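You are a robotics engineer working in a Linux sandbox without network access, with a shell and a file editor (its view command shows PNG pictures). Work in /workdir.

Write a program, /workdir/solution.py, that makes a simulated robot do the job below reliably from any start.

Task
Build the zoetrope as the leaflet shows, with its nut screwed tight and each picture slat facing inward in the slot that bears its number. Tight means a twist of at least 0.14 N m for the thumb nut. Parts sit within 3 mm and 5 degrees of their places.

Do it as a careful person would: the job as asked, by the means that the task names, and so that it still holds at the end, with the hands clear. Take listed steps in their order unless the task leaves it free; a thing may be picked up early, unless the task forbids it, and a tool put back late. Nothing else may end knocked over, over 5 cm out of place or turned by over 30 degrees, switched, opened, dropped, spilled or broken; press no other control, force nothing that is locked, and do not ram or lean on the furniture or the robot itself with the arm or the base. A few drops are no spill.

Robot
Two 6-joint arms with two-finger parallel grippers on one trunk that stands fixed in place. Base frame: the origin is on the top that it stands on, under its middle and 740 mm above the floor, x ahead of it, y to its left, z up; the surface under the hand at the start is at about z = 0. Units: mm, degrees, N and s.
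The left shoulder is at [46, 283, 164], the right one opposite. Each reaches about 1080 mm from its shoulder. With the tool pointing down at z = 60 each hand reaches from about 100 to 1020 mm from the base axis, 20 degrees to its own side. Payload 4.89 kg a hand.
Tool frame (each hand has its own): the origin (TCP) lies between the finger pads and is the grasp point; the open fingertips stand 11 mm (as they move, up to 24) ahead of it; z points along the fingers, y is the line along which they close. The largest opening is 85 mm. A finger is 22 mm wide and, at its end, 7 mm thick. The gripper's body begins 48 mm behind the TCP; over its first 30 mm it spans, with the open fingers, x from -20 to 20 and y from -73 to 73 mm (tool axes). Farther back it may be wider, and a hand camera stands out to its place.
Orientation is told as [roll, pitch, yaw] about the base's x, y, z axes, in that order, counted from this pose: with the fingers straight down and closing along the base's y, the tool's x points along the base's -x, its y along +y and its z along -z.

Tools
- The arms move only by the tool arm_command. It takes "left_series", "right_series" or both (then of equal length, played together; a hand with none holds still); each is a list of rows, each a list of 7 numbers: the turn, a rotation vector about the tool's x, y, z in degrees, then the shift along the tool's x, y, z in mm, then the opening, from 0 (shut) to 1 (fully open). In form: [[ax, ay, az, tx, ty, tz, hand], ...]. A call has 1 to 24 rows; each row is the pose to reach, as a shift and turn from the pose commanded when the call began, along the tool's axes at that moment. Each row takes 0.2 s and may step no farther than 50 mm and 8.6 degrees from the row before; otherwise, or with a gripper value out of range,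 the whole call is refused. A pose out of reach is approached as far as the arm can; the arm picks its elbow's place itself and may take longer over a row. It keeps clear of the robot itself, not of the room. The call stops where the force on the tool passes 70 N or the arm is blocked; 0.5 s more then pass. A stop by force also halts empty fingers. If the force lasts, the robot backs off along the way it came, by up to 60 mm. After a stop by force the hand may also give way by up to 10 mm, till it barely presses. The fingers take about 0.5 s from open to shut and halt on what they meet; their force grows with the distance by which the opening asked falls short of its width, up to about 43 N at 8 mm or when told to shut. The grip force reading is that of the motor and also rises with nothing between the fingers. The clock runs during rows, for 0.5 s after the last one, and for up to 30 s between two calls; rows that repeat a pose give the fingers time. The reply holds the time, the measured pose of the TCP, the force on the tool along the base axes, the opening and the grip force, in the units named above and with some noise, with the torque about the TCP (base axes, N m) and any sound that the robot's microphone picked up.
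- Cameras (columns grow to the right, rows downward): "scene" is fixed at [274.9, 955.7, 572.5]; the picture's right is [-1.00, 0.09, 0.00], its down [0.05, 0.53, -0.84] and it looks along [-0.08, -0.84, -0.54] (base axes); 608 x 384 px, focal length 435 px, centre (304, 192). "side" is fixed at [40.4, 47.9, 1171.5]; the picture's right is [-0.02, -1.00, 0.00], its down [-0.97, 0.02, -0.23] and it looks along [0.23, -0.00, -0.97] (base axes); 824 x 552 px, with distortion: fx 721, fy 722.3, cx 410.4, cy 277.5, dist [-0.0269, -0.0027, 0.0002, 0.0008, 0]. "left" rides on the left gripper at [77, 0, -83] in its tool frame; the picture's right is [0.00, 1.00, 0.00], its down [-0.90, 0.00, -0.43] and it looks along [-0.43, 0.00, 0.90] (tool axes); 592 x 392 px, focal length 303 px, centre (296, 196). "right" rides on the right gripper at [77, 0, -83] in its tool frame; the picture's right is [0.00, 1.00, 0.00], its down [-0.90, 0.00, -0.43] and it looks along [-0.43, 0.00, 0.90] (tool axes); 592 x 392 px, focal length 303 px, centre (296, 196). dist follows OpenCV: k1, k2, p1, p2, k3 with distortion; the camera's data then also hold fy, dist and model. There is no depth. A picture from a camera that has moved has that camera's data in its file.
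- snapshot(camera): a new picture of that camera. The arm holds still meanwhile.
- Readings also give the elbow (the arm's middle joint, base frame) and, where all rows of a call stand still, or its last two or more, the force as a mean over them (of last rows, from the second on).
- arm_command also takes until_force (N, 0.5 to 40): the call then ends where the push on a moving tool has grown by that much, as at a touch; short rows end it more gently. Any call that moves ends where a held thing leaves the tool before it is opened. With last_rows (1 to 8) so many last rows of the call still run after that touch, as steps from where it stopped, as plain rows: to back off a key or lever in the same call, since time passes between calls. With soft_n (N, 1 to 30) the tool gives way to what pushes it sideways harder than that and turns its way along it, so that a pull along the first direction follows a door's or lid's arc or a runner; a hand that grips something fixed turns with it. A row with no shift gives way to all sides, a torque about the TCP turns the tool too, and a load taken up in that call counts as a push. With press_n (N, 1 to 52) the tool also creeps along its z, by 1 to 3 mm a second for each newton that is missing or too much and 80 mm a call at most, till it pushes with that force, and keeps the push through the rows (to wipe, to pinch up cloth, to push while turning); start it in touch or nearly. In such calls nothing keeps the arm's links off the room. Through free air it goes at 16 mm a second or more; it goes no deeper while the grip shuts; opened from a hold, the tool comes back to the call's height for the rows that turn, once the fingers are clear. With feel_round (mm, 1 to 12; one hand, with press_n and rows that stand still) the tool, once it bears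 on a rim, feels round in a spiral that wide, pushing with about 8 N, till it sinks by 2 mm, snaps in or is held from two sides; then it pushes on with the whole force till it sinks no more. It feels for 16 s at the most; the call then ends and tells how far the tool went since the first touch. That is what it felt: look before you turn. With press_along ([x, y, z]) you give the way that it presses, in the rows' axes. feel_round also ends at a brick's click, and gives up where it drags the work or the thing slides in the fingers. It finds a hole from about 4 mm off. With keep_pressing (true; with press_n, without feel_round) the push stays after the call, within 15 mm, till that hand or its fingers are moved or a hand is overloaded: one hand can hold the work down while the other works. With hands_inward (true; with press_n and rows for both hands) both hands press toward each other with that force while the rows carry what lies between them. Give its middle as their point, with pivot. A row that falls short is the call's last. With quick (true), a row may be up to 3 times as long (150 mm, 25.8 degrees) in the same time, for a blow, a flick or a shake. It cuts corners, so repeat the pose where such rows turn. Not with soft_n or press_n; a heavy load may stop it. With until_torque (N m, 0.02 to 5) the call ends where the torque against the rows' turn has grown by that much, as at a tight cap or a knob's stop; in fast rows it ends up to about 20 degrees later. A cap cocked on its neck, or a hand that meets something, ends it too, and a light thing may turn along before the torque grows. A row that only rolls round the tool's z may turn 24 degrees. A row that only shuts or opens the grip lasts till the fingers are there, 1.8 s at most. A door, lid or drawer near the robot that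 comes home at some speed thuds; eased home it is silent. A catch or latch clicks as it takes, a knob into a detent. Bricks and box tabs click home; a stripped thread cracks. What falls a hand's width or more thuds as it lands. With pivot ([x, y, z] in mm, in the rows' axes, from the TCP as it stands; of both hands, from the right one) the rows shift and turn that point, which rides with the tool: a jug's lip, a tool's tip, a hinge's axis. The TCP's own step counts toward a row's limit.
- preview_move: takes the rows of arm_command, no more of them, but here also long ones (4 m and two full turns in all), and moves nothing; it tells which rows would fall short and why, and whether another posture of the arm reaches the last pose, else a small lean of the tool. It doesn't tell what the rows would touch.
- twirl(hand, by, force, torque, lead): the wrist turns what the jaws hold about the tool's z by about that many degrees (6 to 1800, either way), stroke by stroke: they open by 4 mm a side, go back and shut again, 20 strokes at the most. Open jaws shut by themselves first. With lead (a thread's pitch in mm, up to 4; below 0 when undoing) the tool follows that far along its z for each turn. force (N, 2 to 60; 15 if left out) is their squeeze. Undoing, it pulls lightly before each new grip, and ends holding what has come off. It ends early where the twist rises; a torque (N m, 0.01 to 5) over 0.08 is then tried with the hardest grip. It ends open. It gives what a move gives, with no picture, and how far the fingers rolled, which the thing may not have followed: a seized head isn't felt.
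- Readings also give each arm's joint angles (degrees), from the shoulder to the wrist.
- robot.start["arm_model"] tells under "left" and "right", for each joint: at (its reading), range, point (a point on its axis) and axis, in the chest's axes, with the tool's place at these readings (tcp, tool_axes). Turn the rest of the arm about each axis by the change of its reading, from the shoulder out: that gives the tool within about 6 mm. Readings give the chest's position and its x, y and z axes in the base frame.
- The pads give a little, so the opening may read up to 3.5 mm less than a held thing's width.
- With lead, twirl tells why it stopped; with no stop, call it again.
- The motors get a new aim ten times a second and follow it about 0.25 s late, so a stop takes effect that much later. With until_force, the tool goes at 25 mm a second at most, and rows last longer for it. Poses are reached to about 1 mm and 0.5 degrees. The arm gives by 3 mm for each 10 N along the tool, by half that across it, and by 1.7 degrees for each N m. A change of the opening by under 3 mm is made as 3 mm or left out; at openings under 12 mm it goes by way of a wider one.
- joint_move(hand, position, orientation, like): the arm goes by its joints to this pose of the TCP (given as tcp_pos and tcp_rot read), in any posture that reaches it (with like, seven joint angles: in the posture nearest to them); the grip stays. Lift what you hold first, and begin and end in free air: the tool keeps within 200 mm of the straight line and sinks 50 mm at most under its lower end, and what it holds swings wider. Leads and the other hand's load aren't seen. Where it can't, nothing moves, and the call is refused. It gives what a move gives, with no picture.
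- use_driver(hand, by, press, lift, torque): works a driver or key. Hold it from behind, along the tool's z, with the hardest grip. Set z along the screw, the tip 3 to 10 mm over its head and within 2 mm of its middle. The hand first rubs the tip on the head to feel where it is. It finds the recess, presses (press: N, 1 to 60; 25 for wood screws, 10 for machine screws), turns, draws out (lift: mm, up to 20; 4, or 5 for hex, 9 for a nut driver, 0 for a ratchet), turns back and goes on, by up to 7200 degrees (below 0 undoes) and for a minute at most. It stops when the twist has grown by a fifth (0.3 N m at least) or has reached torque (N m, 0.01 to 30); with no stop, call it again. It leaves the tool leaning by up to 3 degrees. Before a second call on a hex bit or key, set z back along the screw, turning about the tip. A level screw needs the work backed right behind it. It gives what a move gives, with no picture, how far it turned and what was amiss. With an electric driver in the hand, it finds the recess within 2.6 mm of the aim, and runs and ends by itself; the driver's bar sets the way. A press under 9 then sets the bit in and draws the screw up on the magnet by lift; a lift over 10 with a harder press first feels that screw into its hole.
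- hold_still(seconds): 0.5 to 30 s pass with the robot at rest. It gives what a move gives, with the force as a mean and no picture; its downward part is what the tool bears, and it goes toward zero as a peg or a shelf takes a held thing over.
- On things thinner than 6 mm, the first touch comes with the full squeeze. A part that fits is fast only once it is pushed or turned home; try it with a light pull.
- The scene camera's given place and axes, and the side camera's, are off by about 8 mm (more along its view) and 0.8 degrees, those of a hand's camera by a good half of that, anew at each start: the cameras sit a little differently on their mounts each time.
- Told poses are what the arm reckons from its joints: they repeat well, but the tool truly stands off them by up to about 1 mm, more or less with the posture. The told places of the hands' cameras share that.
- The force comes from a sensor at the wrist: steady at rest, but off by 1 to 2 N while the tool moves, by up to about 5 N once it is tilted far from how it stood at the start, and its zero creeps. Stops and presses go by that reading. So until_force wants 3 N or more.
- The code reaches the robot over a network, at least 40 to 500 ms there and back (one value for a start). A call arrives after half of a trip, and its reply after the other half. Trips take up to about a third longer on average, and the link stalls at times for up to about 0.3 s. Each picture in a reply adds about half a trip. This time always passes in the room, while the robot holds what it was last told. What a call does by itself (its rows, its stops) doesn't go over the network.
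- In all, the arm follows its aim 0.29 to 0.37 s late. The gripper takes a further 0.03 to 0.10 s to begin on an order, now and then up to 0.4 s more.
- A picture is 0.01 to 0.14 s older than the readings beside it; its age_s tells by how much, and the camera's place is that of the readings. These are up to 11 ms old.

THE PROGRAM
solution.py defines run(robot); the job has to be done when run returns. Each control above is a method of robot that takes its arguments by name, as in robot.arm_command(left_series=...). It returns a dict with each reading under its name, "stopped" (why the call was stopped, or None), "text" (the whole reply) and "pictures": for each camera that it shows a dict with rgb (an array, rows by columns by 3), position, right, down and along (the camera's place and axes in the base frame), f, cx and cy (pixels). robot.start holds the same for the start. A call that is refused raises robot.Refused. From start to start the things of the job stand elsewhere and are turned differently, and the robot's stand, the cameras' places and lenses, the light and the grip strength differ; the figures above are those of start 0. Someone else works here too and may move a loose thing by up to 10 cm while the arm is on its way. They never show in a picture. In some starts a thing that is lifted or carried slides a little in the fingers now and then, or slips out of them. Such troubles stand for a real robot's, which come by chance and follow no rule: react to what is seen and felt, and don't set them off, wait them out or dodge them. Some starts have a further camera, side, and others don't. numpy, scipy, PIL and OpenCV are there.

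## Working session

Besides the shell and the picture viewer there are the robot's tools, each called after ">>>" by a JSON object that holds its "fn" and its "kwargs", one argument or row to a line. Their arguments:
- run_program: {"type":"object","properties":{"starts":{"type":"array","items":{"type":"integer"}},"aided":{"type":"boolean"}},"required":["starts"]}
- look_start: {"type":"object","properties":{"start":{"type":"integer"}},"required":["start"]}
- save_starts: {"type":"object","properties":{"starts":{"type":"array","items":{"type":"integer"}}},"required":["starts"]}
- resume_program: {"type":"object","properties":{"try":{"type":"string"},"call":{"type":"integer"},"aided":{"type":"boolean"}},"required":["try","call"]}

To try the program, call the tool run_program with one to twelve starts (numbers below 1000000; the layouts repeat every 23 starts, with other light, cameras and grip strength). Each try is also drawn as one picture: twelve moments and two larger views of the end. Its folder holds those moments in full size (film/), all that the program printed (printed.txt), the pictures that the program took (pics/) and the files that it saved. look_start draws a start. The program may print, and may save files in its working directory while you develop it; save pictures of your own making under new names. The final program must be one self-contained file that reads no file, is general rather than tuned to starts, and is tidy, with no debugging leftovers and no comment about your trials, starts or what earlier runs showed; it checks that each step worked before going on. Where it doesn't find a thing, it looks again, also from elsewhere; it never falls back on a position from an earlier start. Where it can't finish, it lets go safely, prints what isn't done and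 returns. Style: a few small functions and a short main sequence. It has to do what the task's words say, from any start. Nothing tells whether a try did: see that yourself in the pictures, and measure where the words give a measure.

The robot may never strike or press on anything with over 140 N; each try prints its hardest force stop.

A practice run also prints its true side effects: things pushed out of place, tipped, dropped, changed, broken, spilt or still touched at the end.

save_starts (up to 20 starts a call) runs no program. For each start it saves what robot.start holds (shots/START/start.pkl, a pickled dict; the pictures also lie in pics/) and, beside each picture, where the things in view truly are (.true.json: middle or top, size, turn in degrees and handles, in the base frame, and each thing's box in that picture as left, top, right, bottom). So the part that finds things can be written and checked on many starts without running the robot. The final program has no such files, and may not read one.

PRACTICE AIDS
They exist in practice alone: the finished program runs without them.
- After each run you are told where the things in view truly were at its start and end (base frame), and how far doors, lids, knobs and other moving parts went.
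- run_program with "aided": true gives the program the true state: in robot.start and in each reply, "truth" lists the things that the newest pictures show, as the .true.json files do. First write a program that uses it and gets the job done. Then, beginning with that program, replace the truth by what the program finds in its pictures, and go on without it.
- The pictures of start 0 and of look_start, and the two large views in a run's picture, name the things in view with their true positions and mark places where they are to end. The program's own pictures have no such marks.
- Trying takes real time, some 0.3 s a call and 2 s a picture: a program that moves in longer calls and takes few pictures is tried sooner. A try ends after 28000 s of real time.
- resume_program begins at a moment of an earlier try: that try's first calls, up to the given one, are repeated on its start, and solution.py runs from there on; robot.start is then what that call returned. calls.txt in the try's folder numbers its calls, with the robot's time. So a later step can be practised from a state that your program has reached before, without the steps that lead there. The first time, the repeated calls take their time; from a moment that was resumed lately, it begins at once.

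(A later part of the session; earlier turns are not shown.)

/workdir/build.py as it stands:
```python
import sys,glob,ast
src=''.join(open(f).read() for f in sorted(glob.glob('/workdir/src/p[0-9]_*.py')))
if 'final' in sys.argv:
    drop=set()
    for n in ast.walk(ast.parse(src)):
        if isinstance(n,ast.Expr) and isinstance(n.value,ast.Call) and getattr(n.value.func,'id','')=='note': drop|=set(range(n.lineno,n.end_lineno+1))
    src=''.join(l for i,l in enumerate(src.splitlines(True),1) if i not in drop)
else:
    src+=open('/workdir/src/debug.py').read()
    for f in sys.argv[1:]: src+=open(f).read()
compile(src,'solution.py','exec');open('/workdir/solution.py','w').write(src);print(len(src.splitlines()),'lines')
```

```bash
cd /workdir && sed -n 1,340p src/p6*.py
```

```text
# ---------------------------------------------------------------- getting to know the cameras and the parts

TABLE_MIDDLE = np.array([330, 85])


def above(height, yaw, aside=0):
    """Viewpoints over a thing: about that yaw first, then others, then ones nearer to the table's middle."""
    def viewpoint(place, turn):
        return np.r_[carry(frame(*place, height, yaw + turn), np.array([0, aside, 0])), yaw + turn, 0, 0]

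    return lambda thing: [viewpoint((1 - pull) * thing[:2, 3] + pull * TABLE_MIDDLE, turn)
                          for pull in (0, .25) for turn in (0, 25, -25, 60, -60, 120, -120)]


def calibrate(bench, hand, name, height):
    """Finds how the hand's camera sits, by seeing one thing from all round and from two heights."""
    for _ in range(3):
        middle = hand.heading(bench.things[name] @ frame(z=height) @ DOWN)
        views, places = [], []
        for turn, lift, aside in ((-110, 0, 0), (0, 0, 0), (110, 0, 0), (55, 130, -110), (-55, 130, 110)):
            views.append(bench.inspect(hand, name, above(height + lift, middle + turn, aside)))
            places.append(bench.things[name])
        start = places[1].copy()
        start[:3, 3] = np.mean([place[:3, 3] for place in places[:3]], 0)
        found, support = fit(views, EDGES[name], start, ON_TABLE * [1, 1, 1, name == "drum", 1, 1], 20, tune=True)
        each = [fit([view], EDGES[name], found, [5, 5, 0, 0, 0, 0])[0] for view in views]
        note("calibrate", hand.side, name, found, hand.mount, support, [apart(place, found) for place in each])
        if support > .6 and max(apart(place, found) for place in each) < 1.5:
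            hand.calibrated = True
            return bench.put(name, found)
    raise Trouble(f"the {hand.side} camera's views of the {name} don't agree")


def read_rack(bench, hand):
    """The frame and band colour of each slat in the hand's rack."""
    name = f"{hand.side} rack"
    rack, yaw = bench.things[name], yaw_of(bench.things[name])
    lookouts = [[np.r_[carry(rack, np.array([x, -hand.sign * y, 165])), yaw, 0, 0] for y in ys]
                for x, ys in ((-95, (25, 50, 0)), (5, (0, 10)))]
    views = [bench.look_from(hand, poses).unscreened() for poses in lookouts]
    rack = search(views[0], RACK_FRONT, rack, (30, 10), 2, (-3, -1.5, 0, 1.5, 3))[1]
    rack, support = fit(views, RACK_FRONT, rack, ON_TABLE)
    slats = [rack @ place for place in RACK_SLOTS]
    colours = [band_colour(views[k > 1], slat) for k, slat in enumerate(slats)]
    note("rack", rack, support)
    if support < .3 or any(colour is None for colour in colours):
        raise Trouble(f"the slats in the {name} can't be read")
    bench.put(name, rack)
    return list(zip(slats, colours))


def survey(bench):
    bench.things.clear()
    for hand in bench.hands:
        hand.move(np.r_[hand.pose()[:2], 380, hand.pose()[3:]])
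    for hand, parts in ((bench.right, ["hoop"]), (bench.left, ["drum", "foot", "collar", "nut"])):
        view, rack = bench.look_from(hand, [np.r_[LOOKOUTS[hand.side][0], 0]]), f"{hand.side} rack"
        for name in (rack, *parts):
            if not bench.spot(view, name):
                bench.find(name, [hand] if name == rack else bench.hands)
        for number, place in enumerate(RACK_SLOTS, 4 - 3 * hand.sign):  # any numbers will do until they are read
            bench.put(number, bench.things[rack] @ place)
    slats = []
    for hand in bench.hands:
        calibrate(bench, hand, "foot", 150)
        slats += read_rack(bench, hand)
    costs = np.array([unlikeness(colour) for _, colour in slats])
    for k, index in zip(*linear_sum_assignment(costs)):
        if costs[k, index] > .6:
            raise Trouble("a slat's colour fits no number")
        bench.put(int(index) + 1, slats[k][0])
    bench.built.append("foot")


# ---------------------------------------------------------------- picking up

def grasps(name):
    """(cost, the tool's frame in the thing's) for the ways to take hold of it."""
    def tool(z, pitch=0, back=0):
        return frame(z=z, pitch=pitch) @ frame(z=back) @ DOWN

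    kind, turns = kind_of(name), range(0, 360, 15)
    if kind == "slat":
        return [(abs(pitch), frame(yaw=yaw) @ frame(z=72) @ tool(0, pitch, 15))
                for yaw in (90, -90) for pitch in (0, 10, 20, -10, 30)]
    if kind == "stray":
        return [(pitch + abs(x), frame(x, yaw=yaw) @ tool(11 * np.sin(np.radians(pitch)) - 2.5, pitch, finger_tip(47)))
                for x in (0, 12, -12) for yaw in (0, 180) for pitch in (0, 15, 30)]
    if kind == "drum":
        return [(abs(pitch - 30) / 2, frame(yaw=yaw) @ frame(pitch / 6) @ tool(z, pitch))
                for yaw in turns for pitch, z in ((15, 33), (25, 33), (35, 33), (45, 32))]
    if kind == "hoop":
        return [(0, frame(yaw=yaw) @ frame(88.5, yaw=side) @ tool(25.5)) for yaw in turns for side in (90, -90)]
    return [(3 * abs(pitch), frame(yaw=yaw) @ frame(pitch / 3.5) @ tool(27 if pitch else 24.5, pitch))
            for yaw in turns for pitch in (0, 15, -15, 30, -30)]


def room_to_grasp(bench, name, hand, poses):
    lifts = (9 if name == "stray" else 0, 15, 35, 60, 100)  # the fingertips touch what a stray lies on
    return bench.clearance(hand, poses, GRIPS[kind_of(name)].opening, [name], lifts)


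def plan_grasp(bench, name, hands, *places):
    """The hand and the grasp that serve for a thing at each of these places."""
    options = []
    for rank, hand in enumerate(hands):
        for cost, grasp in grasps(name):
            poses = [hand.pose_for(place @ grasp) for place in places]
            options.append((cost + 40 * rank + hand.twist(poses[0]) / 15, hand, poses, grasp))
    hand, _, grasp = bench.choose(options, partial(room_to_grasp, bench, name), f"take the {kind_of(name)}")
    hand.gap = GRIPS[kind_of(name)].opening
    return hand, grasp


def viewpoints(hand, name, grasp):
    """From where to measure a thing that is about to be taken."""
    if kind_of(name) == "slat":
        return lambda slat: [hand.pose_for(slat @ frame(x, y, z) @ DOWN)
                             for x, z in ((-10, 145), (5, 160), (20, 190)) for y in (0, -35, 35, -70, 70)]
    return lambda thing: [raised(hand.pose_for(thing @ grasp), lift) for lift in (90, 120, 160, 200)]


def reach_for(bench, hand, name, pose):
    """Brings the open fingers down on both sides of a thing."""
    bench.travel(hand, raised(pose, 50))
    hand.move(raised(pose, 38 if kind_of(name) == "slat" else 26))
    if hand.feel(pose, 8) and hand.pose()[2] > pose[2] + (5.5 if name == "stray" else 3):
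        raise Trouble(f"the fingers met something on their way to the {kind_of(name)}")


def close_on(hand, name, thing, grasp):
    hand.set_gap(27 if name == "stray" else 0)
    note("closed", name, hand.read("finger_gap"), hand.read("grasp_force"), hand.read("ft_force"))
    if not hand.holds(name):
        hand.release(GRIPS[kind_of(name)].opening)
        raise Trouble(f"the fingers missed the {kind_of(name)}")
    # The fingers centre the thing along their line; across it, it lies as it was found.
    hand.load, hand.grip = name, inv(grasp)
    hand.grip[[0, 2], 3] = (inv(hand.tool()) @ thing)[[0, 2], 3]


def pick_up(bench, hand, name, place, grasp):
    reach_for(bench, hand, name, hand.pose_for(place @ grasp))
    if name == "stray":
        hand.move(raised(hand.pose(), 2.2))  # the fingertips reach further as they shut
    note("before closing", hand.pose(), hand.read("ft_force"))
    close_on(hand, name, place, grasp)
    note("pic", bench.look(hand) and "closed")
    hand.move(raised(hand.pose(), 55))
    note("pic", bench.look(hand) and "lifted")
    return hand


def take(bench, name, hands=None, targets=()):
    """Picks a thing up, unless it is held already, and returns the hand that holds it."""
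    if bench.holder(name):
        return bench.holder(name)
    for _ in range(3):
        planned = bench.things[name]
        hand, grasp = plan_grasp(bench, name, hands or bench.nearest_hands(name), planned, *targets)
        bench.inspect(hand, name, viewpoints(hand, name, grasp))
        if apart(planned, bench.things[name]) < 8 and abs(wrap(yaw_of(planned) - yaw_of(bench.things[name]))) < 5:
            return pick_up(bench, hand, name, bench.things[name], grasp)
    raise Trouble(f"the {kind_of(name)} doesn't stay in its place")


def check_grip(hand, view):
    """Measures anew how the drum or the hoop lies in the fingers."""
    view = view.unscreened()
    freedom = [5, 5, 5, 5 * (hand.load == "drum"), 5, 5]
    found, support = fit([view], EDGES[hand.load], view.tool @ hand.grip, freedom, 14)
    note("grip", hand.load, hand.grip, "seen", inv(view.tool) @ found, support)
    if support > .35:
        hand.grip = inv(view.tool) @ found


# ---------------------------------------------------------------- putting in place

SPINDLE_TIP, COLLAR_SEAT, DRUM_SEAT, NUT_START, HOOP_SEAT, SLOT_DEPTH = 100, 50, 64, 98, 149, 14
ROUND_PROBES = [(0, 0)] + [radius * frame(yaw=yaw)[:2, 0]
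                           for radius, turn in ((1.6, 60), (3.2, 36)) for yaw in range(0, 360, turn)]
SLOT_PROBES = [(0, 0), (1.5, 0), (-1.5, 0), (0, 0), (0, 2), (0, -2), (1.5, 2), (-1.5, 2), (1.5, -2), (-1.5, -2)]


def on_spindle(bench, height):
    return frame(*bench.things["foot"][:2, 3], height)


def bring(bench, hand, target, lift, shun=()):
    """Carries a round part over its place, with the fingers away from some slats; returns how it is turned there."""
    turns = [frame(yaw=yaw) for yaw in range(0, 360, 15)]
    options = [(abs(pose[3] - hand.pose()[3]) / 10 + hand.twist(pose) / 20, hand, [pose], turn)
               for turn in turns for pose in [hand.pose_for(target @ turn @ inv(hand.grip))]
               if all(norm(pose[:2] - bench.things[number][:2, 3]) > 36 for number in shun)]
    room = partial(bench.clearance, gap=GRIPS[hand.load].opening, ignore=bench.built, lifts=(0, lift))
    _, (pose,), turn = bench.choose(options, room, f"put the {hand.load} on")
    bench.travel(hand, raised(pose, lift))
    return turn


def confirm(bench, hand, name):
    """Measures the foot or the drum from where the hand is, searching for it if it is gone; returns the picture."""
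    view = bench.look(hand)
    if not bench.measure(view, name, 9):
        looker = bench.nearest_hands(name, ["nut"])[0]
        bench.inspect(looker, name, above(280, 0))
        raise Trouble(f"the {name} was not where it had been")
    return view


def lower(hand, target, rim, probes, force):
    """Lowers the load into its place; where it stands on the rim, that far up, tries beside it."""
    sunk = max(rim - 12, 7)  # a load that has slid in the fingers meets both rim and seat early
    for x, y in probes:
        pose = hand.pose_for(target @ frame(x, y) @ inv(hand.grip))
        hand.move(raised(pose, max(rim + 3, hand.pose()[2] - pose[2] - 5)))
        hand.feel(pose, force)
        short = hand.pose()[2] - pose[2]
        if 5 < rim - short < sunk:
            hand.feel(raised(hand.pose(), -short), 3 * force)
            short = hand.pose()[2] - pose[2]
        note("lower", hand.load, (x, y), "short", short)
        if rim - short > sunk:
            return
        rim = max(rim, short)
        hand.move(raised(hand.pose(), rim - short + 4))
    raise Trouble(f"the {kind_of(hand.load)} won't go into its place")


def let_go(bench, hand, place, lift=45):
    name = hand.load
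    hand.release(GRIPS[kind_of(name)].opening)
    bench.put(name, place)
    hand.move(raised(hand.pose(), lift))


def build_in(bench, hand, place, lift=45):
    name = hand.load
    try:
        let_go(bench, hand, place, lift)
    finally:
        bench.built.append(name)


def lower_to_table(bench, hand, lie=np.eye(4)):
    """Brings the load down, lying so, where the table has room; returns its frame there."""
    wanted = -150 if hand.load == "nut" else 200 * hand.sign
    yaw = yaw_of(hand.tool() @ hand.grip) - hand.pose()[3]
    options = [(np.hypot(x - 300, y) / 10 + abs(turn) / 15, hand, [hand.pose_for(place @ inv(hand.grip))], place)
               for x, y, turn in product(range(160, 430, 20), range(-300, 301, 20), (0, 90, -90, 180))
               for place in [frame(x, wanted + y, 0, yaw + turn) @ lie]]
    room = partial(bench.clearance, gap=max(GRIPS[kind_of(hand.load)].opening, 47), lifts=(0, 50))
    _, (pose,), place = bench.choose(options, lambda hand, poses: room(hand, poses) - 10, "put it down")
    bench.travel(hand, raised(pose, 25))
    hand.feel(pose, 5)
    return place


def lower_to_rack(bench, hand):
    """Brings a slat back into its slot, or at least down onto the rack; returns its frame there."""
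    place = bench.things[hand.load]
    bench.travel(hand, raised(hand.pose_for(place @ inv(hand.grip)), 40))
    try:
        lower(hand, place, SLOT_DEPTH, SLOT_PROBES, 3)
    except Trouble:
        if not hand.load:
            raise
        hand.feel(raised(hand.pose(), -20), 3)
    return place


def set_down(bench, hand):
    let_go(bench, hand, (lower_to_rack if kind_of(hand.load) == "slat" else lower_to_table)(bench, hand))


# ---------------------------------------------------------------- a slat that has fallen over

def find_tipped(bench, number):
    """The slat's frame, if it has only tipped sideways, in or beside its slot."""
    home, hand = bench.things[number], bench.nearest_hands(number)[0]
    views = [bench.look_from(hand, above(height, yaw_of(home))(home @ frame(x, -hand.sign * y))).unscreened()
             for x, y, height in ((-10, 0, 150), (-40, 80, 190))]
    tipped, support = see_tipped(views, number, home)
    note("found stray", tipped @ frame(z=47.5), "tipped", support)
    return tipped if support > .63 else None


def take_by_top(bench, number, tipped):
    hand, grasp = plan_grasp(bench, number, bench.nearest_hands(number), tipped, bench.things["drum"] @ slot(number))
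    pick_up(bench, hand, number, tipped, grasp)
    bench.missing = None


def lift_tipped(bench, number, tipped):
    """Picks it up by its faces, clear of a neighbour that it leans on."""
    hand, back = bench.nearest_hands(number)[0], frame(z=15) @ DOWN
    options = [(abs(z - 48) + abs(pitch), hand, [hand.pose_for(point @ frame(yaw=turn, pitch=pitch) @ back)])
               for z in range(8, 89, 8) for point in [frame(*carry(tipped, np.array([0, 0, z])), yaw_of(tipped))]
               for turn in (90, -90) for pitch in (0, 15, -15)]
    _, (pose,) = bench.choose(options, lambda hand, poses: min(
        room_to_grasp(bench, number, hand, poses), bench.clearance(hand, poses, 0)), "lift the slat")
    hand.gap = GRIPS["slat"].opening
    pick_up(bench, hand, number, tipped, inv(tipped) @ tool_frame(pose))


def lay_flat(bench, hand):
    """Leans the lifted slat on the table, so that it sinks flat as the fingers leave it."""
    slat = hand.tool() @ hand.grip
    lie = frame(pitch=25) @ frame(yaw=-yaw_of(slat)) @ slat
    points = carry(lie, SURFACE["slat"])
    bench.things["stray"] = lower_to_table(bench, hand, frame(*-points.mean(0)[:2], -points[:, 2].min()) @ lie)
    hand.release(60)
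    hand.move(raised(hand.pose(), 55))


def find_stray(bench, number):
    """Looks where the slat slipped, where it was last seen and round its rack; tells whether it lies face up."""
    rack = bench.things["left rack" if bench.things[number][1, 3] > 85 else "right rack"]
    places = [bench.slips[name] for name in ("stray", number) if name in bench.slips]
    places += [bench.things.pop("stray", bench.things[number]), rack, frame(0, 170 * np.sign(rack[1, 3])) @ rack]
    for _ in range(6):
        place = places.pop(0)
        hand = bench.left if place[1, 3] > bench.things["drum"][1, 3] else bench.right
        over = frame(max(place[0, 3], 200), np.clip(place[1, 3], -340, 340))
        views = [bench.look_from(hand, above(230, hand.heading(over @ DOWN) + turn)(over)) for turn in (-110, 0, 110)]
        for view in views:
            view.hidden |= view.mask(placed(bench.things["drum"], SOLID["drum"]))
        support, stray, face_up = see_stray(views, number, place)
        note("found stray", stray, face_up, support)
        if support > .6 and norm((stray - place)[:2, 3]) < 80:
            roll = np.degrees(stray[2, 1])  # a slat is too narrow to show a small one
            bench.things["stray"] = stray @ frame(roll=-roll if abs(roll) < 7 else 0)
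            bench.slips.clear()
            return face_up
        if support > .6:
            places.insert(0, stray)
        if not places:
            break
    bench.missing = None
    raise Trouble(f"slat {number} is nowhere to be seen")
```

```bash
cd /workdir && sed -n 341,670p src/p6*.py; cat src/p7*.py
```

```text
def room_to_pinch(bench, hand, stray):
    poses = [hand.pose_for(stray @ grasp) for _, grasp in grasps("stray")]
    room = max((room_to_grasp(bench, "stray", hand, [pose]) for pose in poses if hand.twist(pose) < 166), default=0)
    return min(room, (norm(stray[:2, 3] - hand.base[:2]) - 180) / 7)  # the arm can't fold up further


def ways_out(bench, hand):
    """The shifts by which the stray can slide to where there is room to pinch it, each with that room."""
    stray, things = bench.things["stray"], np.vstack([bench.surfaces(["stray"]), bench.fixtures()])
    for reach, turn in product((30, 60, 90), range(0, 360, 30)):
        shift = reach * frame(yaw=turn)[:3, 0]
        rooms = [distance(placed(frame(*shift * k / 6) @ stray, [STRAY_SWEEP])[0], things) for k in range(7)]
        if min(rooms) > min(rooms[0], 2) - 1:
            yield shift, room_to_pinch(bench, hand, frame(*shift) @ stray)


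def drag_out(bench, hand):
    """Slides the stray out of a tight spot, under the tips of the shut fingers."""
    top = carry(bench.things["stray"], np.array([0, 0, 3]))
    starts = [hand.pose_for(frame(*top, yaw, pitch) @ frame(-11 * (pitch > 0), 0, finger_tip(0)) @ DOWN)
              for yaw in range(0, 360, 15) for pitch in (0, 20, 40)]
    options = [(norm(shift) / 3 + 10 * max(0, 8 - room) + start[4] / 2 + hand.twist(start) / 15,
                hand, [start, start + [*shift, 0, 0, 0]])
               for shift, room in ways_out(bench, hand) if room > 5 for start in starts]
    _, (start, end) = bench.choose(options, lambda hand, poses: bench.clearance(
        hand, [*poses, np.mean(poses, 0)], 0, ["stray"], (6, 40, 80)), "free the slat")
    hand.gap = 0
    reach_for(bench, hand, "stray", start)
    path = waypoints(hand.pose(), [hand.pose() + end - start], 6, 8)
    hand.call("arm_command", **hand.rows(hand.pose(), path), press_n=5, press_along=(-hand.tool()[2, :3]).tolist())
    note("dragged", end - start, hand.pose() - end, hand.read("ft_force"))
    bench.things["stray"] = frame(*(end - start)[:3]) @ bench.things["stray"]
    hand.move(raised(hand.pose(), 55))


def offer(bench, giver, number, face_up):
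    """Holds one end of the stray out to the other hand, well beside the drum.

    Returns the slat's frame and that hand's grasp, if this end is the top.
    """
    taker = bench.other(giver)
    lean = np.degrees(np.arccos(-giver.grip[2, 0])) / 2  # of both hands, away from each other
    x, y = bench.things["drum"][:2, 3]
    stations = (0, 340, y + 230 * giver.sign), (20, 340, y + 180 * giver.sign), (50, x - 160, y)
    options = [(turn + cost, giver, [giver.pose_for(stray @ inv(giver.grip))])
               for cost, *place in stations for turn in (0, 15, 30, 45)
               for stray in [frame(*place, 85 + 2 * lean, -(90 + turn) * giver.sign, lean - 90)]]
    _, (pose,) = bench.choose(options, bench.clearance, "hand the slat over")
    bench.go(giver, pose)
    slat = giver.tool() @ giver.grip @ LYING @ frame(yaw=0 if face_up else 180)
    _, grasp = plan_grasp(bench, number, [taker], slat, bench.things["drum"] @ slot(number))
    bench.go(taker, taker.pose_for(slat @ frame(0 if face_up else -90, 0, 125) @ grasp))
    return (slat, grasp) if face_up or band_hue([bench.look(taker).unscreened()], slat, number) > .25 else None


def hand_over(bench, giver, number, face_up):
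    taker = bench.other(giver)
    offered = offer(bench, giver, number, face_up)
    if not offered:
        giver.grip = giver.grip @ frame(yaw=180)
        offered = offer(bench, giver, number, face_up)
    if not offered:
        raise Trouble(f"slat {number} doesn't show in the fingers")
    slat, grasp = offered
    taker.move(*(taker.pose_for(slat @ frame(z=z) @ grasp) for z in (110, 42)))
    taker.feel(taker.pose_for(slat @ grasp), 5)
    close_on(taker, number, slat, grasp)
    giver.release(60)
    del bench.things["stray"]
    bench.missing = None
    taker.move(taker.pose_for(taker.tool() @ frame(z=-110)))
    bench.park(giver)


def take_stray(bench, number):
    """One hand picks the fallen slat up by its long edges, and the other takes it from there by its top."""
    face_up = find_stray(bench, number)
    try:
        giver, grasp = plan_grasp(bench, "stray", bench.nearest_hands("stray"), bench.things["stray"])
    except Trouble:
        drag_out(bench, bench.nearest_hands("stray")[0])
        raise
    hand_over(bench, pick_up(bench, giver, "stray", bench.things["stray"], grasp), number, face_up)


def rescue(bench, number):
    """Gets a slat that has fallen over into a hand again, by its top."""
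    if bench.holder("stray"):
        bench.park(bench.other(bench.holder("stray")))
        set_down(bench, bench.holder("stray"))
    if "stray" not in bench.things and not bench.holder(number):
        tipped = find_tipped(bench, number)
        if tipped is not None and tilt_of(tipped) < 45:
            return take_by_top(bench, number, tipped)
        if tipped is not None:
            lift_tipped(bench, number, tipped)
    if bench.holder(number):
        lay_flat(bench, bench.holder(number))
    take_stray(bench, number)


# ---------------------------------------------------------------- the leaflet's steps

def thread_on(bench, hand, seat, turn):
    """Lowers the collar or the drum over the spindle until it rests on its seat, and lets go."""
    target = on_spindle(bench, seat) @ turn
    lower(hand, target, SPINDLE_TIP - seat, ROUND_PROBES, 5)
    if not hand.feel(raised(hand.pose(), -4), 5) and not hand.feel(raised(hand.pose(), -8), 5):
        raise Trouble(f"the {hand.load} finds no seat")
    return target


def mount_collar(bench):
    hand = take(bench, "collar", [bench.left, bench.right])
    turn = bring(bench, hand, on_spindle(bench, COLLAR_SEAT), 65)
    confirm(bench, hand, "foot")
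    target = thread_on(bench, hand, COLLAR_SEAT, turn)
    confirm(bench, hand, "foot")
    if apart(target, on_spindle(bench, COLLAR_SEAT)) > 4:
        raise Trouble("the collar is beside the spindle")
    build_in(bench, hand, on_spindle(bench, COLLAR_SEAT), 70)


def hold_nut(bench):
    """Gets the nut into the right hand, square to the fingers."""
    if bench.slips.pop("nut", None) is not None:
        bench.find("nut", [bench.right, bench.left])
    for _ in range(3):
        hand = take(bench, "nut", [hand for hand in (bench.right, bench.left) if not hand.load])
        if hand is bench.right and abs(hand.grip[2, 2]) > .995:
            return hand
        set_down(bench, hand)
    raise Trouble("the nut can't be taken squarely")


def mount_drum(bench):
    if not bench.holder("drum"):  # once mounted, the drum may overhang the nut
        hold_nut(bench)
    bench.inspect(bench.nearest_hands("drum", ["nut"])[0], "foot", above(150, 0))
    hand = take(bench, "drum", [bench.left])
    turn = bring(bench, hand, on_spindle(bench, DRUM_SEAT), 55)
    check_grip(hand, bench.look(hand))
    build_in(bench, hand, thread_on(bench, hand, DRUM_SEAT, turn), 70)


def start_nut(bench):
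    """Sets the nut on the spindle's tip so that it has found the thread."""
    hand = hold_nut(bench)
    turn = bring(bench, hand, on_spindle(bench, NUT_START), 25)
    confirm(bench, hand, "drum")
    for x, y in ROUND_PROBES[:7]:
        pose = hand.pose_for(on_spindle(bench, NUT_START) @ turn @ frame(x, y) @ inv(hand.grip))
        hand.move(raised(pose, 14))
        if not hand.feel(raised(pose, -6), 4):
            raise Trouble("the nut misses the spindle")
        felt = hand.stay(press_n=8, feel_round=3)
        note("nut felt", (x, y), hand.pose() - pose)
        if "two sides" in str(felt):
            hand.load = None
            bench.put("nut", hand.tool() @ hand.grip)
            return bench.built.append("nut")
        hand.move(raised(hand.pose(), 10))
        confirm(bench, hand, "drum")
    raise Trouble("the nut doesn't find the thread")


def tighten_nut(bench):
    hand = bench.right
    start = hand.pose_for(bench.things["nut"] @ inv(hand.grip))
    if hand.pose()[2] > start[2] + 5:
        hand.set_gap(GRIPS["nut"].opening)
        reach_for(bench, hand, "nut", start)
    for _ in range(7):
        stopped = hand.call("twirl", hand=hand.side, by=720, lead=1.25, force=20, torque=.2)
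        note("twirl", hand.pose() - start, stopped)
        if "torque asked for" in str(stopped) and abs(hand.readings["fingers rolled"]) < 20:
            hand.set_gap(GRIPS["nut"].opening)
            return hand.move(raised(hand.pose(), 50))
    raise Trouble("the nut doesn't get tight")


def tune_cameras(bench):
    for hand in bench.hands:
        calibrate(bench, hand, "drum", 180)


def set_slat(bench, number):
    if bench.missing:
        rescue(bench, number)
    hand = take(bench, number, targets=[bench.things["drum"] @ slot(number)])
    bench.travel(hand, raised(hand.pose_for(bench.things["drum"] @ slot(number) @ inv(hand.grip)), SLOT_DEPTH + 25))
    confirm(bench, hand, "drum")
    target = bench.things["drum"] @ slot(number)
    try:
        lower(hand, target, SLOT_DEPTH, SLOT_PROBES, 3)
    except Trouble:
        if hand.load:  # it may have turned in the fingers, and is best taken anew
            set_down(bench, hand)
        raise
    build_in(bench, hand, target)


def overhead_views(bench, hand):
    """Two pictures straight down the drum's axis, between the open fingers."""
    hand.gap, views = 85, []
    for turn in (-45, 45):
        eye = on_spindle(bench, 345)
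        yaw = hand.heading(eye @ DOWN) + turn
        tools = [eye @ frame(yaw=yaw + more, pitch=25) @ DOWN @ frame(*-CAMERA[:3, 3]) for more in (0, 20, -20, 180)]
        views.append(bench.look_from(hand, [hand.pose_for(tool) for tool in tools]))
    return views


def seen_leans(view, slat, number):
    """The leans (degrees outward) at which the slat's band has an edge in the picture."""
    edges = band_edge(against_cream(number), 20)
    fits = [fit([view], edges, slat @ frame(pitch=lean), [0, 0, 0, 0, 5, 0], 4) for lean in (-4, -2, 0, 2, 4)]
    return [np.degrees((inv(slat) @ found)[0, 2]) for found, support in fits if support > .6]


def slat_leans(bench, views):
    """Checks that each slat shows its picture in its own slot; tells by how many degrees each leans outward."""
    seen = {number: [] for number in range(1, 13)}
    for view in views:
        bench.measure(view, "drum", 9)
        for number in seen:
            seen[number] += seen_leans(view.unscreened(), bench.things[number], number)
    for number in seen:
        if not seen[number]:
            raise Trouble(f"slat {number} doesn't show in its slot")
    note("leans", [min(leans) for leans in seen.values()])
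    return {number: min(leans) for number, leans in seen.items()}  # any greater one is the band's upper edge


def push_upright(bench, number, side):
    """Eases a slat's top back with one finger's pad; side is 1 if it leans outward and -1 if inward."""
    hand, grasp = plan_grasp(bench, number, bench.nearest_hands("drum"), bench.things[number])
    hand.gap = 30
    top = bench.things[number] @ frame(z=22)
    reach_for(bench, hand, number, hand.pose_for(top @ grasp))
    play = (hand.read("finger_gap") - GRIPS["slat"].width) / 2
    near, upright, clear = (hand.pose_for(top @ frame(side * (room - play)) @ grasp) for room in (9, .3, 4))
    hand.move(near)
    hand.move(upright, upright, upright, step=1.5)
    note("push", number, side, side * (inv(top) @ hand.tool() @ inv(grasp))[0, 3] + play, hand.side)
    hand.move(clear, raised(clear, 30))


def straighten_slats(bench):
    """A slat can tip in the play of its slot, and then stands in the hoop's way. Returns those that still lean."""
    for done in range(12):
        leans = slat_leans(bench, overhead_views(bench, bench.nearest_hands("drum")[0]))
        leaning = [number for number, lean in leans.items() if not -1.8 < lean < 1.1]
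        if max(leans.values()) < 1.1 and len(leaning) <= done // 2 or done == 11:
            return leaning
        for number in leaning:
            push_upright(bench, number, np.sign(leans[number]))


def mount_hoop(bench):
    if bench.things["hoop"][2, 3] > DRUM_SEAT:
        take(bench, "hoop")
    leaning = straighten_slats(bench)
    hand = take(bench, "hoop")
    turn = bring(bench, hand, on_spindle(bench, HOOP_SEAT), 35, leaning)
    check_grip(hand, confirm(bench, hand, "drum"))
    grip, seat = hand.grip, on_spindle(bench, HOOP_SEAT) @ turn
    pose = hand.pose_for(seat @ inv(grip))
    hand.move(raised(pose, 22))
    hand.feel(pose, 3, step=1.2)
    check_grip(hand, bench.look(hand))
    note("hoop", hand.tool() @ hand.grip, seat)
    if apart(hand.tool() @ hand.grip, seat) > 4 or tilt_of(inv(grip) @ hand.grip) > 3:
        raise Trouble("the hoop doesn't go over the slats")
    let_go(bench, hand, seat)
    see_hoop(bench, overhead_views(bench, hand))


def see_hoop(bench, views):
    """Checks that the hoop sits on the slats; tells how far it lies off their middle."""
    views, seat = [view.unscreened() for view in views], on_spindle(bench, HOOP_SEAT)
    hoop, support = fit(views, EDGES["hoop"], seat, [5, 5, 5, 0, 0, 0], 14)
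    note("hoop seen", hoop, seat, support)
    if support < .4 or hoop[2, 3] > HOOP_SEAT + 3.5 or apart(hoop, seat) > 7:
        bench.put("hoop", fit(views, EDGES["hoop"], seat, [5, 5, 5, 0, 3, 3], 20)[0])
        raise Trouble("the hoop doesn't sit on the slats")
    return (hoop - seat)[:2, 3]


def squeeze(bench, number):
    """One finger reaches under the hoop and pushes a slat upright, while the other keeps the hoop in its place."""
    def pose(hand, turn, gap, slack=.5):
        hoop_edge = bench.things[number] @ frame(11 + slack, 0, 99, pitch=-20)
        return hand.pose_for(hoop_edge @ frame(-gap / 2, 0, finger_tip(gap) - 14, turn) @ DOWN)

    options = [(40 * rank + hand.twist(start) / 15, hand, [start], turn)
               for rank, hand in enumerate(bench.nearest_hands("drum"))
               for turn in (90, -90) for start in [pose(hand, turn, 42, 6)]]
    room = partial(bench.clearance, gap=42, lifts=(0, 30))
    hand, (start,), turn = bench.choose(options, room, f"reach slat {number}")
    hand.gap = 42
    reach_for(bench, hand, number, start)
    for gap in np.linspace(34, 18.3, 6):
        hand.gap = gap
        hand.move(pose(hand, turn, gap))
        note("squeeze", number, hand.gap, hand.read("finger_gap"), hand.pose() - pose(hand, turn, hand.gap), hand.read("ft_force"))
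    hand.set_gap(40)
    hand.move(raised(hand.pose(), 50))


def true_up(bench):
    """Under the hoop a slat can only lean inward; the hoop itself may lie a little off the middle."""
    for limit in (1.5, 1.5, 2, 2, 2.5, 2.5, 3):
        views = overhead_views(bench, bench.nearest_hands("drum")[0])
        leaning = [number for number, lean in slat_leans(bench, views).items() if lean < -limit]
        shift = see_hoop(bench, views)
        if not leaning and norm(shift) < limit:
            return
        for number in leaning or [max(range(1, 13), key=lambda number: bench.things[number][:2, 0] @ shift)]:
            squeeze(bench, number)
    raise Trouble("the slats don't stay upright")


# ---------------------------------------------------------------- the job

STEPS = [("finding the parts", survey), ("the collar", mount_collar), ("the drum", mount_drum),
         ("starting the nut", start_nut), ("tightening the nut", tighten_nut), ("tuning the cameras", tune_cameras),
         *((f"slat {number}", partial(set_slat, number=number)) for number in (10, 11, 12, 1, 2, 3, 4, 5, 6, 7, 8, 9)),
         ("the hoop", mount_hoop), ("standing the slats upright", true_up)]


def back_off(bench):
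    for hand in bench.hands:
        if hand.pose()[2] < 220:
            hand.feel(raised(hand.pose(), 40), 20)


def attempt(bench, step, tries=10):
    """Runs a step, anew after each trouble; returns the last trouble if it never works."""
    reason = None
    for _ in range(tries):
        try:
            if reason:
                back_off(bench)
            step(bench)
            return None
        except Exception as trouble:
            note("TROUBLE", repr(trouble) if isinstance(trouble, Trouble) else "BUG " + traceback.format_exc()[-600:], [bench.look(hand) and 0 for hand in bench.hands])
            reason = trouble
    return reason


def clear_hands(bench):
    for hand in bench.hands:
        if hand.load:
            set_down(bench, hand)
    for hand in bench.hands:
        bench.park(hand)


def run(robot):
    bench = Bench(robot)
    for done, (what, step) in enumerate(STEPS):
        note("STEP", what)
        reason = attempt(bench, step)
        if reason:
            print(f"Stopped because {reason}. Not done:", ", ".join(what for what, _ in STEPS[done:]))
            break
    if attempt(bench, clear_hands):
        print("The hands could not be cleared.")
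```

```bash
cd /workdir && cat src/debug.py drops.py resume.py exp.py exp3.py exp_common.py ob.py pv.py ed.py
```

```text
# ---- development only
import pickle, traceback, time
LOGF = None; PICS = []; CLOCK = [0]; TRUTH = {}; STATES = {}
def _fmt(a):
    if isinstance(a, np.ndarray) and a.shape == (4, 4):
        return "<" + _fmt(np.r_[a[:3, 3], Rotation.from_matrix(a[:3, :3]).as_euler("ZYX", degrees=True)]) + ">"
    if isinstance(a, (np.ndarray, list, tuple)): return "[" + " ".join(_fmt(x) for x in a) + "]"
    if isinstance(a, (float, np.floating)): return f"{a:.2f}" if abs(a) < 10 else f"{a:.1f}"
    return str(a)
def note(*a):
    if a[0] == "found stray":
        a += ("TRUE", [(t["centre"], t["yaw"], t["tilt"]) for t in PICS[-1]["truth"] or [] if "slat" in t["name"] and t["centre"][2] < 110 and (abs(t["centre"][2] - 53) > 1.5 or t["tilt"] > 5)])
    LOGF.write(f"{CLOCK[0]:.0f} #{CLOCK[1]} " + " ".join(_fmt(x) for x in a) + "\n"); LOGF.flush()
def _inhand(o, always):
    for h in BENCH[0].hands:
        if h.load and o.get("truth") and h.grip is not None:
            est = h.tool() @ h.grip; k = kind_of(h.load); mid = carry(est, np.array([0, 0, {"slat": 47.5, "drum": 13, "collar": 7, "hoop": 10, "nut": 8, "foot": 50, "stray": 2}[k]]))
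            ts = [t for t in o["truth"] if k.replace("stray", "slat") in t["name"].split()]
            if ts:
                t = min(ts, key=lambda t: norm(t["centre"] - mid)); d = h.tool()[:3, :3].T @ (t["centre"] - mid)
                bad = norm(d) > 2 or (k != "stray" and abs(t["tilt"] - tilt_of(est)) > 1.6)
                if bad or always: note("truth-in-hand" + ("!!" if bad else ""), h.load, d, "tilt", t["tilt"], tilt_of(est), "at", h.pose()[:3], "gap", h.read("finger_gap"))
class Spy:
    def __init__(s, robot):
        s.robot = robot; s.start = robot.start; s.Refused = robot.Refused; s.state = dict(robot.start)
    def __getattr__(s, name):
        def call(**kw):
            o = getattr(s.robot, name)(**kw)
            CLOCK[1] += 1
            if "t" in o: CLOCK[0] = o["t"]
            if name == "snapshot":
                PICS.append(dict(call=CLOCK[1], side=kw["camera"], pic=o["pictures"][kw["camera"]], truth=o.get("truth"), tag="",
                                 state={k: v for k, v in s.state.items() if k not in ("pictures", "truth", "arm_model")},
                                 things=dict(BENCH[0].things), built=list(BENCH[0].built), hands={h.side: (h.mount.copy(), h.load, None if h.grip is None else h.grip.copy(), np.zeros(3)) for h in BENCH[0].hands}))
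                _inhand(o, True)
            elif name != "preview_move":
                s.state.update(o)
                if BENCH: BENCH[0].left.readings.update(o); _inhand(o, False)
                extra = [l for l in o["text"].split("\n") if l and not l.startswith(("left", "right", "chest", "t:")) and not (l.startswith("stopped") and "touch" in l)]
                if extra and not ("until_force" in kw and len(extra) == 1 and o["stopped"]): note("reply", name, extra)
            elif "every row" not in o["text"]: note("preview", o["text"][:200].replace("\n", " "))
            return o
        return call
BENCH = []
_init = Bench.__init__
def _spy_init(self, robot):
    _init(self, robot); BENCH[:] = [self]
Bench.__init__ = _spy_init
_run = run
def run(robot):
    global LOGF
    LOGF = open("log.txt", "w"); CLOCK[:] = [0, 0]; t = time.process_time()
    try: _run(Spy(robot))
    except Exception: print(traceback.format_exc()[-900:])
    finally:
        note("END cpu", time.process_time() - t)
        for p in PICS: p["pic"] = dict(p["pic"], rgb=cv2.imencode(".png", p["pic"]["rgb"])[1])
        pickle.dump(PICS, open("pics.pkl", "wb"))

# development only: lets some slats go just above the rack, to practise the recovery
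RNG = []; DROPPED = set()
_pick_up = pick_up
def pick_up(bench, hand, name, place, grasp):
    if not RNG: RNG.append(np.random.default_rng(int(abs(bench.things["foot"][:2, 3]).sum() * 1000)))
    rng = RNG[0]
    if kind_of(name) != "slat" or name in DROPPED or rng.random() > .3:
        DROPPED.add(name)
        return _pick_up(bench, hand, name, place, grasp)
    DROPPED.add(name)
    reach_for(bench, hand, name, hand.pose_for(bench.things[name] @ grasp))
    close_on(hand, name, bench.things[name], grasp)
    hand.move(raised(hand.pose(), 18))
    off = frame(rng.uniform(-4, 4), rng.uniform(-6, 6), rng.uniform(0, 12), rng.uniform(-4, 4), rng.uniform(-5, 5), rng.uniform(-6, 6))
    hand.move(hand.pose_for(bench.things[name] @ frame(z=18) @ off @ grasp))
    hand.load = None; hand.gap = 30
    hand.move(raised(hand.pose(), 5), raised(hand.pose(), 45), step=12)
    bench.slips[name] = hand.tool(); hand.set_gap(30)
    o = hand.readings
    note("DROPPED", name, off, bench.things[name][:2, 3], [(t["centre"], t["yaw"], t["tilt"]) for t in o.get("truth", []) if "slat" in t["name"] and norm(t["centre"][:2] - bench.things[name][:2, 3]) < 150 and t["centre"][2] < 110 and (abs(t["centre"][2] - 53) > 1.5 or t["tilt"] > 5)])
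    raise Trouble("let go")
STEPS[:] = STEPS[:-2]
# python3 resume.py RUN SNAPSHOT_CALL experiment.py : solution.py that restores the bench as it was at that snapshot
import sys,pickle,glob,base64,subprocess
P={p['call']:p for p in pickle.load(open(glob.glob(f'/workdir/runs/{sys.argv[1]}/pics.pkl')[0],'rb'))}
p=P[int(sys.argv[2])]
st=dict(things={k:v.tolist() for k,v in p['things'].items()},built=p['built'],call=p['call'],
        hands={s:[x.tolist() if hasattr(x,'tolist') else x for x in h] for s,h in p['hands'].items()})
open('/tmp/res.py','w').write('''
STATE = %r
def restore(robot):
    o = robot.hold_still(seconds=.5)
    robot.start = dict(o, pictures={s: dict(position=np.zeros(3)) for s in ("left", "right")})
    b = Bench(robot); b.things.update({k: np.array(v) for k, v in STATE["things"].items()}); b.built = STATE["built"]
    for h in b.hands:
        m, h.load, g, bias = STATE["hands"][h.side][:4]
        h.mount, h.grip, h.calibrated = np.array(m), None if g is None else np.array(g), True
        h.gap = 0 if h.load else h.read("finger_gap")
    return b
def _run(robot): experiment(restore(robot), robot)
''' % st)
subprocess.run(['python3','build.py','/tmp/res.py',sys.argv[3]])

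def experiment(bench, robot):
    number = next(n for n in (10, 11, 12, 1, 2, 3, 4, 5, 6, 7, 8, 9) if n not in bench.built)
    bench.missing = number
    print(attempt(bench, partial(set_slat, number=number), 4))

def experiment(bench, robot):
    number = next(n for n in (10, 11, 12, 1, 2, 3, 4, 5, 6, 7, 8, 9) if n not in bench.built)
    bench.missing = number
    bench.left.gap = 27
    def go_on(bench):
        if bench.holder("stray") and not TRIED:
            TRIED.append(1); hand_over(bench, bench.holder("stray"), number, True)
        set_slat(bench, number)
    print(attempt(bench, go_on, 4))
TRIED = []
C=dict(CAM,ax=.03,ay=-.49,az=-.07,tx=-.39,ty=-6.07,tz=7.1)
def drumm(P,v,k):
    out=[]
    for a in np.radians(P['yaw']-30*np.arange(12)):
        e=np.array([np.cos(a),np.sin(a),0]);t=np.array([-e[1],e[0],0]);c=np.array([P['x'],P['y'],P['z']+19.6])+86.3*e
        out.append((*circle(P['x']+57.25*e[0],P['y']+57.25*e[1],P['z']+6,12.1,16),1))
        cs=[c+2.2*e-18.3*t,c+2.2*e+18.3*t,c-2.2*e+18.3*t,c-2.2*e-18.3*t]
        for i in range(4): out.append((*seg(cs[i],cs[(i+1)%4],6 if i%2==0 else 1),1))
    return out
def seedrum(L,tag,P):
    o=L.snap(tag);truth(o,'drum')
    return fit([V(tag+'.pkl')],drumm,P,['x','y','z','yaw'],(9,5,3,2),mask=lambda u:(u[:,0]<6)|(u[:,0]>585)|(u[:,1]<6)|(u[:,1]>385)|((u[:,1]>240)&(abs(u[:,0]-298)<60)))
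def near(o,p):
    for t in o['truth']:
        if 'slat' in t['name'] and np.linalg.norm(np.array(t['centre'][:2])-p[:2])<25: print('   slat',t['centre'],t['yaw'],t['tilt'],t['foot_top_z'])
# offline bench from a saved snapshot
from pv import *
G=load_src('p1','p2','p3','p4','p5','p6');G['note']=lambda *a:None
globals().update({k:v for k,v in G.items() if not k.startswith('__')})
class FR:
    def __init__(s,st): s.start=dict(st,pictures={h:dict(position=np.zeros(3)) for h in('left','right')})
    def preview_move(s,**k): return dict(text='every row is in reach')
def obench(p):
    b=Bench(FR(p['state']));b.things.update(p['things']);b.built=list(p.get('built',[]))
    for h in b.hands: h.mount,h.load,h.grip,h.camera_bias=p['hands'][h.side][:4];h.calibrated=True
    b.make_way=lambda h:None
    return b
from off import *
class PH:
    def __init__(s,side,p):
        s.side=side;s.mount,s.load,s.grip,s.camera_bias=p['hands'][side][:4];s.state=p['state'];s.calibrated=True;s.sign=1 if side=='left' else -1
    def read(s,k): return s.state[s.side+'_'+k]
    def tool(s):
        r,p,y=s.read('tcp_rot');return tool_frame([*s.read('tcp_pos'),y,p,r])
def pics(run): 
    return {p['call']:p for p in pickle.load(open(glob.glob(f'/workdir/runs/{run}/pics.pkl')[0],'rb'))}
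def pview(p,screens=()):
    pic=dict(p['pic'],rgb=cv2.imdecode(p['pic']['rgb'],1));v=View(PH(p['side'],p),pic,screens);v.rgb=pic['rgb'];v.p=p;v.things=p['things']
    v.truth={t['name'].split()[-1]:t for t in p.get('truth') or []};return v
if __name__=='__main__':
    P=pics(sys.argv[1]);cs=[int(c) for c in sys.argv[2:]] or list(P)
    ims=[]
    for c in cs:
        im=draw(pview(P[c]),[],1);cv2.putText(im,str(c),(5,20),0,.7,(0,255,255),2);ims.append(im)
    sheet(ims,min(len(ims),2 if len(ims)<5 else 3))
def sub(f,a,b,n=1):
    f='/workdir/src/'+[x for x in __import__('os').listdir('/workdir/src') if x.startswith(f)][0]
    s=open(f).read(); assert a in s,(f,a); open(f,'w').write(s.replace(a,b,n))
```

```bash
cd /workdir && export OMP_NUM_THREADS=1 && cp -r src src_v50 && python3 build.py final && grep -n "truth\|note(" solution.py | head
```

```text
1454 lines
```

>>> {"fn": "run_program", "kwargs": {
  "starts": [207,208]
}}

```text
start 207: the program ran to its end; ended at 1036 s after 587 calls; force stops 0; side effects: none; picture: runs/051_start207/film.png
truly, at the start (base frame, mm): zoetrope foot middle [294.0, 30.0, 50.0], turned -105.0 degrees; steel collar middle [145.0, 112.0, 7.0], turned -75.0 degrees; slotted drum middle [313.0, 429.0, 13.0], turned -96.0 degrees; picture slat middle [265.0, -96.0, 53.0], turned -90.0 degrees; picture slat middle [170.0, 216.0, 53.0], turned -90.0 degrees; picture slat middle [360.0, 216.0, 53.0], turned -90.0 degrees; picture slat middle [170.0, -96.0, 53.0], turned -90.0 degrees; picture slat middle [265.0, 216.0, 53.0], turned -90.0 degrees; picture slat middle [360.0, -96.0, 53.0], turned -90.0 degrees; picture slat middle [170.0, 280.0, 53.0], turned -90.0 degrees; picture slat middle [265.0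, -160.0, 53.0], turned -90.0 degrees; picture slat middle [360.0, -160.0, 53.0], turned -90.0 degrees; picture slat middle [265.0, 280.0, 53.0], turned -90.0 degrees; picture slat middle [170.0, -160.0, 53.0], turned -90.0 degrees; picture slat middle [360.0, 280.0, 53.0], turned -90.0 degrees; red hoop middle [286.0, -341.0, 10.0], turned -62.0 degrees
truly, at the end (base frame, mm): zoetrope foot middle [294.0, 30.0, 50.0], turned -105.0 degrees; steel collar middle [294.0, 30.0, 57.0], turned -75.0 degrees; slotted drum middle [295.0, 30.0, 77.0], turned -91.0 degrees; picture slat middle [380.0, 29.0, 118.0], turned -91.0 degrees; picture slat middle [369.0, -14.0, 118.0], turned -121.0 degrees; picture slat middle [337.0, -44.0, 118.0], turned -151.0 degrees; picture slat middle [294.0, -56.0, 118.0], turned 179.0 degrees; picture slat middle [251.0, -44.0, 118.0], turned 149.0 degrees; picture slat middle [221.0, -11.0, 118.0], turned 119.0 degrees; picture slat middle [209.0, 31.0, 118.0], turned 89.0 degrees; picture slat middle [221.0, 73.0, 118.0], turned 59.0 degrees; picture slat middle [252.0, 105.0, 118.0], turned 29.0 degrees; picture slat middle [295.0, 116.0, 118.0], turned -1.0 degrees; picture slat middle [338.0, 104.0, 118.0], turned -31.0 degrees; picture slat middle [370.0, 72.0, 118.0], turned -61.0 degrees; red hoop middle [295.0, 30.0, 159.0], turned -63.0 degrees

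start 208: the program ran to its end; ended at 808 s after 429 calls; force stops 0; side effects: none; picture: runs/051_start208/film.png
truly, at the start (base frame, mm): zoetrope foot middle [293.0, 63.0, 50.0], turned -102.0 degrees; steel collar middle [106.0, 98.0, 7.0], turned -120.0 degrees; slotted drum middle [257.0, 464.0, 13.0], turned -120.0 degrees; picture slat middle [265.0, -96.0, 53.0], turned -90.0 degrees; picture slat middle [170.0, 216.0, 53.0], turned -90.0 degrees; picture slat middle [360.0, 216.0, 53.0], turned -90.0 degrees; picture slat middle [170.0, -96.0, 53.0], turned -90.0 degrees; picture slat middle [265.0, 216.0, 53.0], turned -90.0 degrees; picture slat middle [360.0, -96.0, 53.0], turned -90.0 degrees; picture slat middle [170.0, 280.0, 53.0], turned -90.0 degrees; picture slat middle [265.0, -160.0, 53.0], turned -90.0 degrees; picture slat middle [360.0, -160.0, 53.0], turned -90.0 degrees; picture slat middle [265.0, 280.0, 53.0], turned -90.0 degrees; picture slat middle [170.0, -160.0, 53.0], turned -90.0 degrees; picture slat middle [360.0, 280.0, 53.0], turned -90.0 degrees; red hoop middle [266.0, -344.0, 10.0], turned -92.0 degrees
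truly, at the end (base frame, mm): zoetrope foot middle [293.0, 63.0, 50.0], turned -102.0 degrees; steel collar middle [24.0, 116.0, 7.0], turned -121.0 degrees; slotted drum middle [257.0, 464.0, 13.0], turned -120.0 degrees; picture slat middle [265.0, -96.0, 53.0], turned -90.0 degrees; picture slat middle [170.0, 216.0, 53.0], turned -90.0 degrees; picture slat middle [360.0, 216.0, 53.0], turned -90.0 degrees; picture slat middle [170.0, -96.0, 53.0], turned -90.0 degrees; picture slat middle [265.0, 216.0, 53.0], turned -90.0 degrees; picture slat middle [360.0, -96.0, 53.0], turned -90.0 degrees; picture slat middle [170.0, 280.0, 53.0], turned -90.0 degrees; picture slat middle [265.0, -160.0, 53.0], turned -90.0 degrees; picture slat middle [360.0, -160.0, 53.0], turned -90.0 degrees; picture slat middle [265.0, 280.0, 53.0], turned -90.0 degrees; picture slat middle [170.0, -160.0, 53.0], turned -90.0 degrees; picture slat middle [360.0, 280.0, 53.0], turned -90.0 degrees; red hoop middle [266.0, -344.0, 10.0], turned -92.0 degrees
Stopped because the collar is nowhere to be seen. Not done: the collar, the drum, starting the nut, tightening the nut, tuning the cameras, slat 10, slat 11, slat 12, slat 1, slat 2, slat 3, slat 4, slat 5, slat 6, slat 7, slat 8, slat 9, the hoop, standing the slats upright
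```

```bash
cd /workdir && ls runs/051_start208 runs/051_start208/pics | head -150 | tr '\n' ' '; echo; cut -c1-160 runs/051_start208/calls.txt | sed -n 1,120p | grep -n -v preview | head -80
```

```text
runs/051_start208: calls.txt film film.png pics printed.txt solution.py  runs/051_start208/pics: 000_left.json 000_left.png 000_right.json 000_right.png 000_scene.json 000_scene.png 000_side.json 000_side.png 007_right.json 007_right.png 012_left.json 012_left.png 017_left.json 017_left.png 021_left.json 021_left.png 024_left.json 024_left.png 028_left.json 028_left.png 032_left.json 032_left.png 036_left.json 036_left.png 039_left.json 039_left.png 044_right.json 044_right.png 048_right.json 048_right.png 052_right.json 052_right.png 055_right.json 055_right.png 059_right.json 059_right.png 062_right.json 062_right.png 066_right.json 066_right.png 072_left.json 072_left.png 076_left.json 076_left.png 088_left.json 088_left.png 092_left.json 092_left.png 097_right.json 097_right.png 102_left.json 102_left.png 107_right.json 107_right.png 112_left.json 112_left.png 117_right.json 117_right.png 123_left.json 123_left.png 130_right.json 130_right.png 137_left.json 137_left.png 141_left.json 141_left.png 145_right.json 145_right.png 150_left.json 150_left.png 154_right.json 154_right.png 159_left.json 159_left.png 164_right.json 164_right.png 169_left.json 169_left.png 176_right.json 176_right.png 183_left.json 183_left.png 186_left.json 186_left.png 191_right.json 191_right.png 195_left.json 195_left.png 200_right.json 200_right.png 204_left.json 204_left.png 209_right.json 209_right.png 214_left.json 214_left.png 221_right.json 221_right.png 228_left.json 228_left.png 231_left.json 231_left.png 235_right.json 235_right.png 239_left.json 239_left.png 244_right.json 244_right.png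 248_left.json 248_left.png 253_right.json 253_right.png 258_left.json 258_left.png 265_right.json 265_right.png 271_left.json 271_left.png 274_left.json 274_left.png 279_right.json 279_right.png 283_left.json 283_left.png 287_right.json 287_right.png 292_left.json 292_left.png 296_right.json 296_right.png 301_left.json 301_left.png 308_right.json 308_right.png 314_left.json 314_left.png 318_left.json 318_left.png 322_right.json 322_right.png 326_left.json 
1:1 1.4 s arm_command
2:2 3.0 s arm_command
3:3 4.4 s arm_command
5:5 6.4 s arm_command
6:6 6.8 s snapshot
7:7 10.2 s arm_command
9:9 12.2 s arm_command
10:10 12.6 s snapshot
12:12 20.1 s arm_command
13:13 22.5 s arm_command
14:14 22.9 s snapshot
16:16 27.3 s arm_command
17:17 27.6 s snapshot
19:19 32.0 s arm_command
20:20 32.4 s snapshot
22:22 36.0 s arm_command
23:23 36.4 s snapshot
25:25 40.8 s arm_command
26:26 41.1 s snapshot
28:28 45.8 s arm_command
29:29 46.2 s snapshot
31:31 48.4 s arm_command
32:32 48.8 s snapshot
33:33 52.5 s arm_command
35:35 56.9 s arm_command
36:36 57.2 s snapshot
38:38 61.6 s arm_command
39:39 62.0 s snapshot
41:41 66.4 s arm_command
42:42 66.8 s snapshot
44:44 70.3 s arm_command
45:45 70.7 s snapshot
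47:47 75.1 s arm_command
48:48 75.5 s snapshot
50:50 79.2 s arm_command
51:51 79.5 s snapshot
53:53 81.9 s arm_command
54:54 82.2 s snapshot
55:55 85.8 s arm_command
58:58 91.0 s arm_command
59:59 91.3 s snapshot
62:62 93.8 s arm_command
63:63 94.1 s snapshot
64:64 95.7 s arm_command
65:65 96.9 s arm_command
66:66 98.9 s arm_command
67:67 100.9 s arm_command
68:68 102.9 s arm_command
69:69 105.5 s arm_command
72:72 107.9 s arm_command
73:73 108.2 s snapshot
75:75 113.4 s arm_command
76:76 113.8 s snapshot
77:77 116.1 s arm_command
79:79 118.3 s arm_command
80:80 118.7 s snapshot
81:81 120.9 s arm_command
83:83 124.3 s arm_command
84:84 124.6 s snapshot
85:85 128.2 s arm_command
87:87 131.8 s arm_command
88:88 132.1 s snapshot
89:89 135.9 s arm_command
91:91 139.7 s arm_command
92:92 140.0 s snapshot
93:93 143.9 s arm_command
95:95 147.7 s arm_command
96:96 148.1 s snapshot
97:97 152.1 s arm_command
99:99 157.5 s arm_command
100:100 158.9 s arm_command
101:101 159.2 s snapshot
102:102 164.8 s arm_command
103:103 166.2 s arm_command
105:105 171.6 s arm_command
106:106 173.0 s arm_command
107:107 173.3 s snapshot
108:108 179.1 s arm_command
109:109 180.5 s arm_command
112:112 185.7 s arm_command
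```

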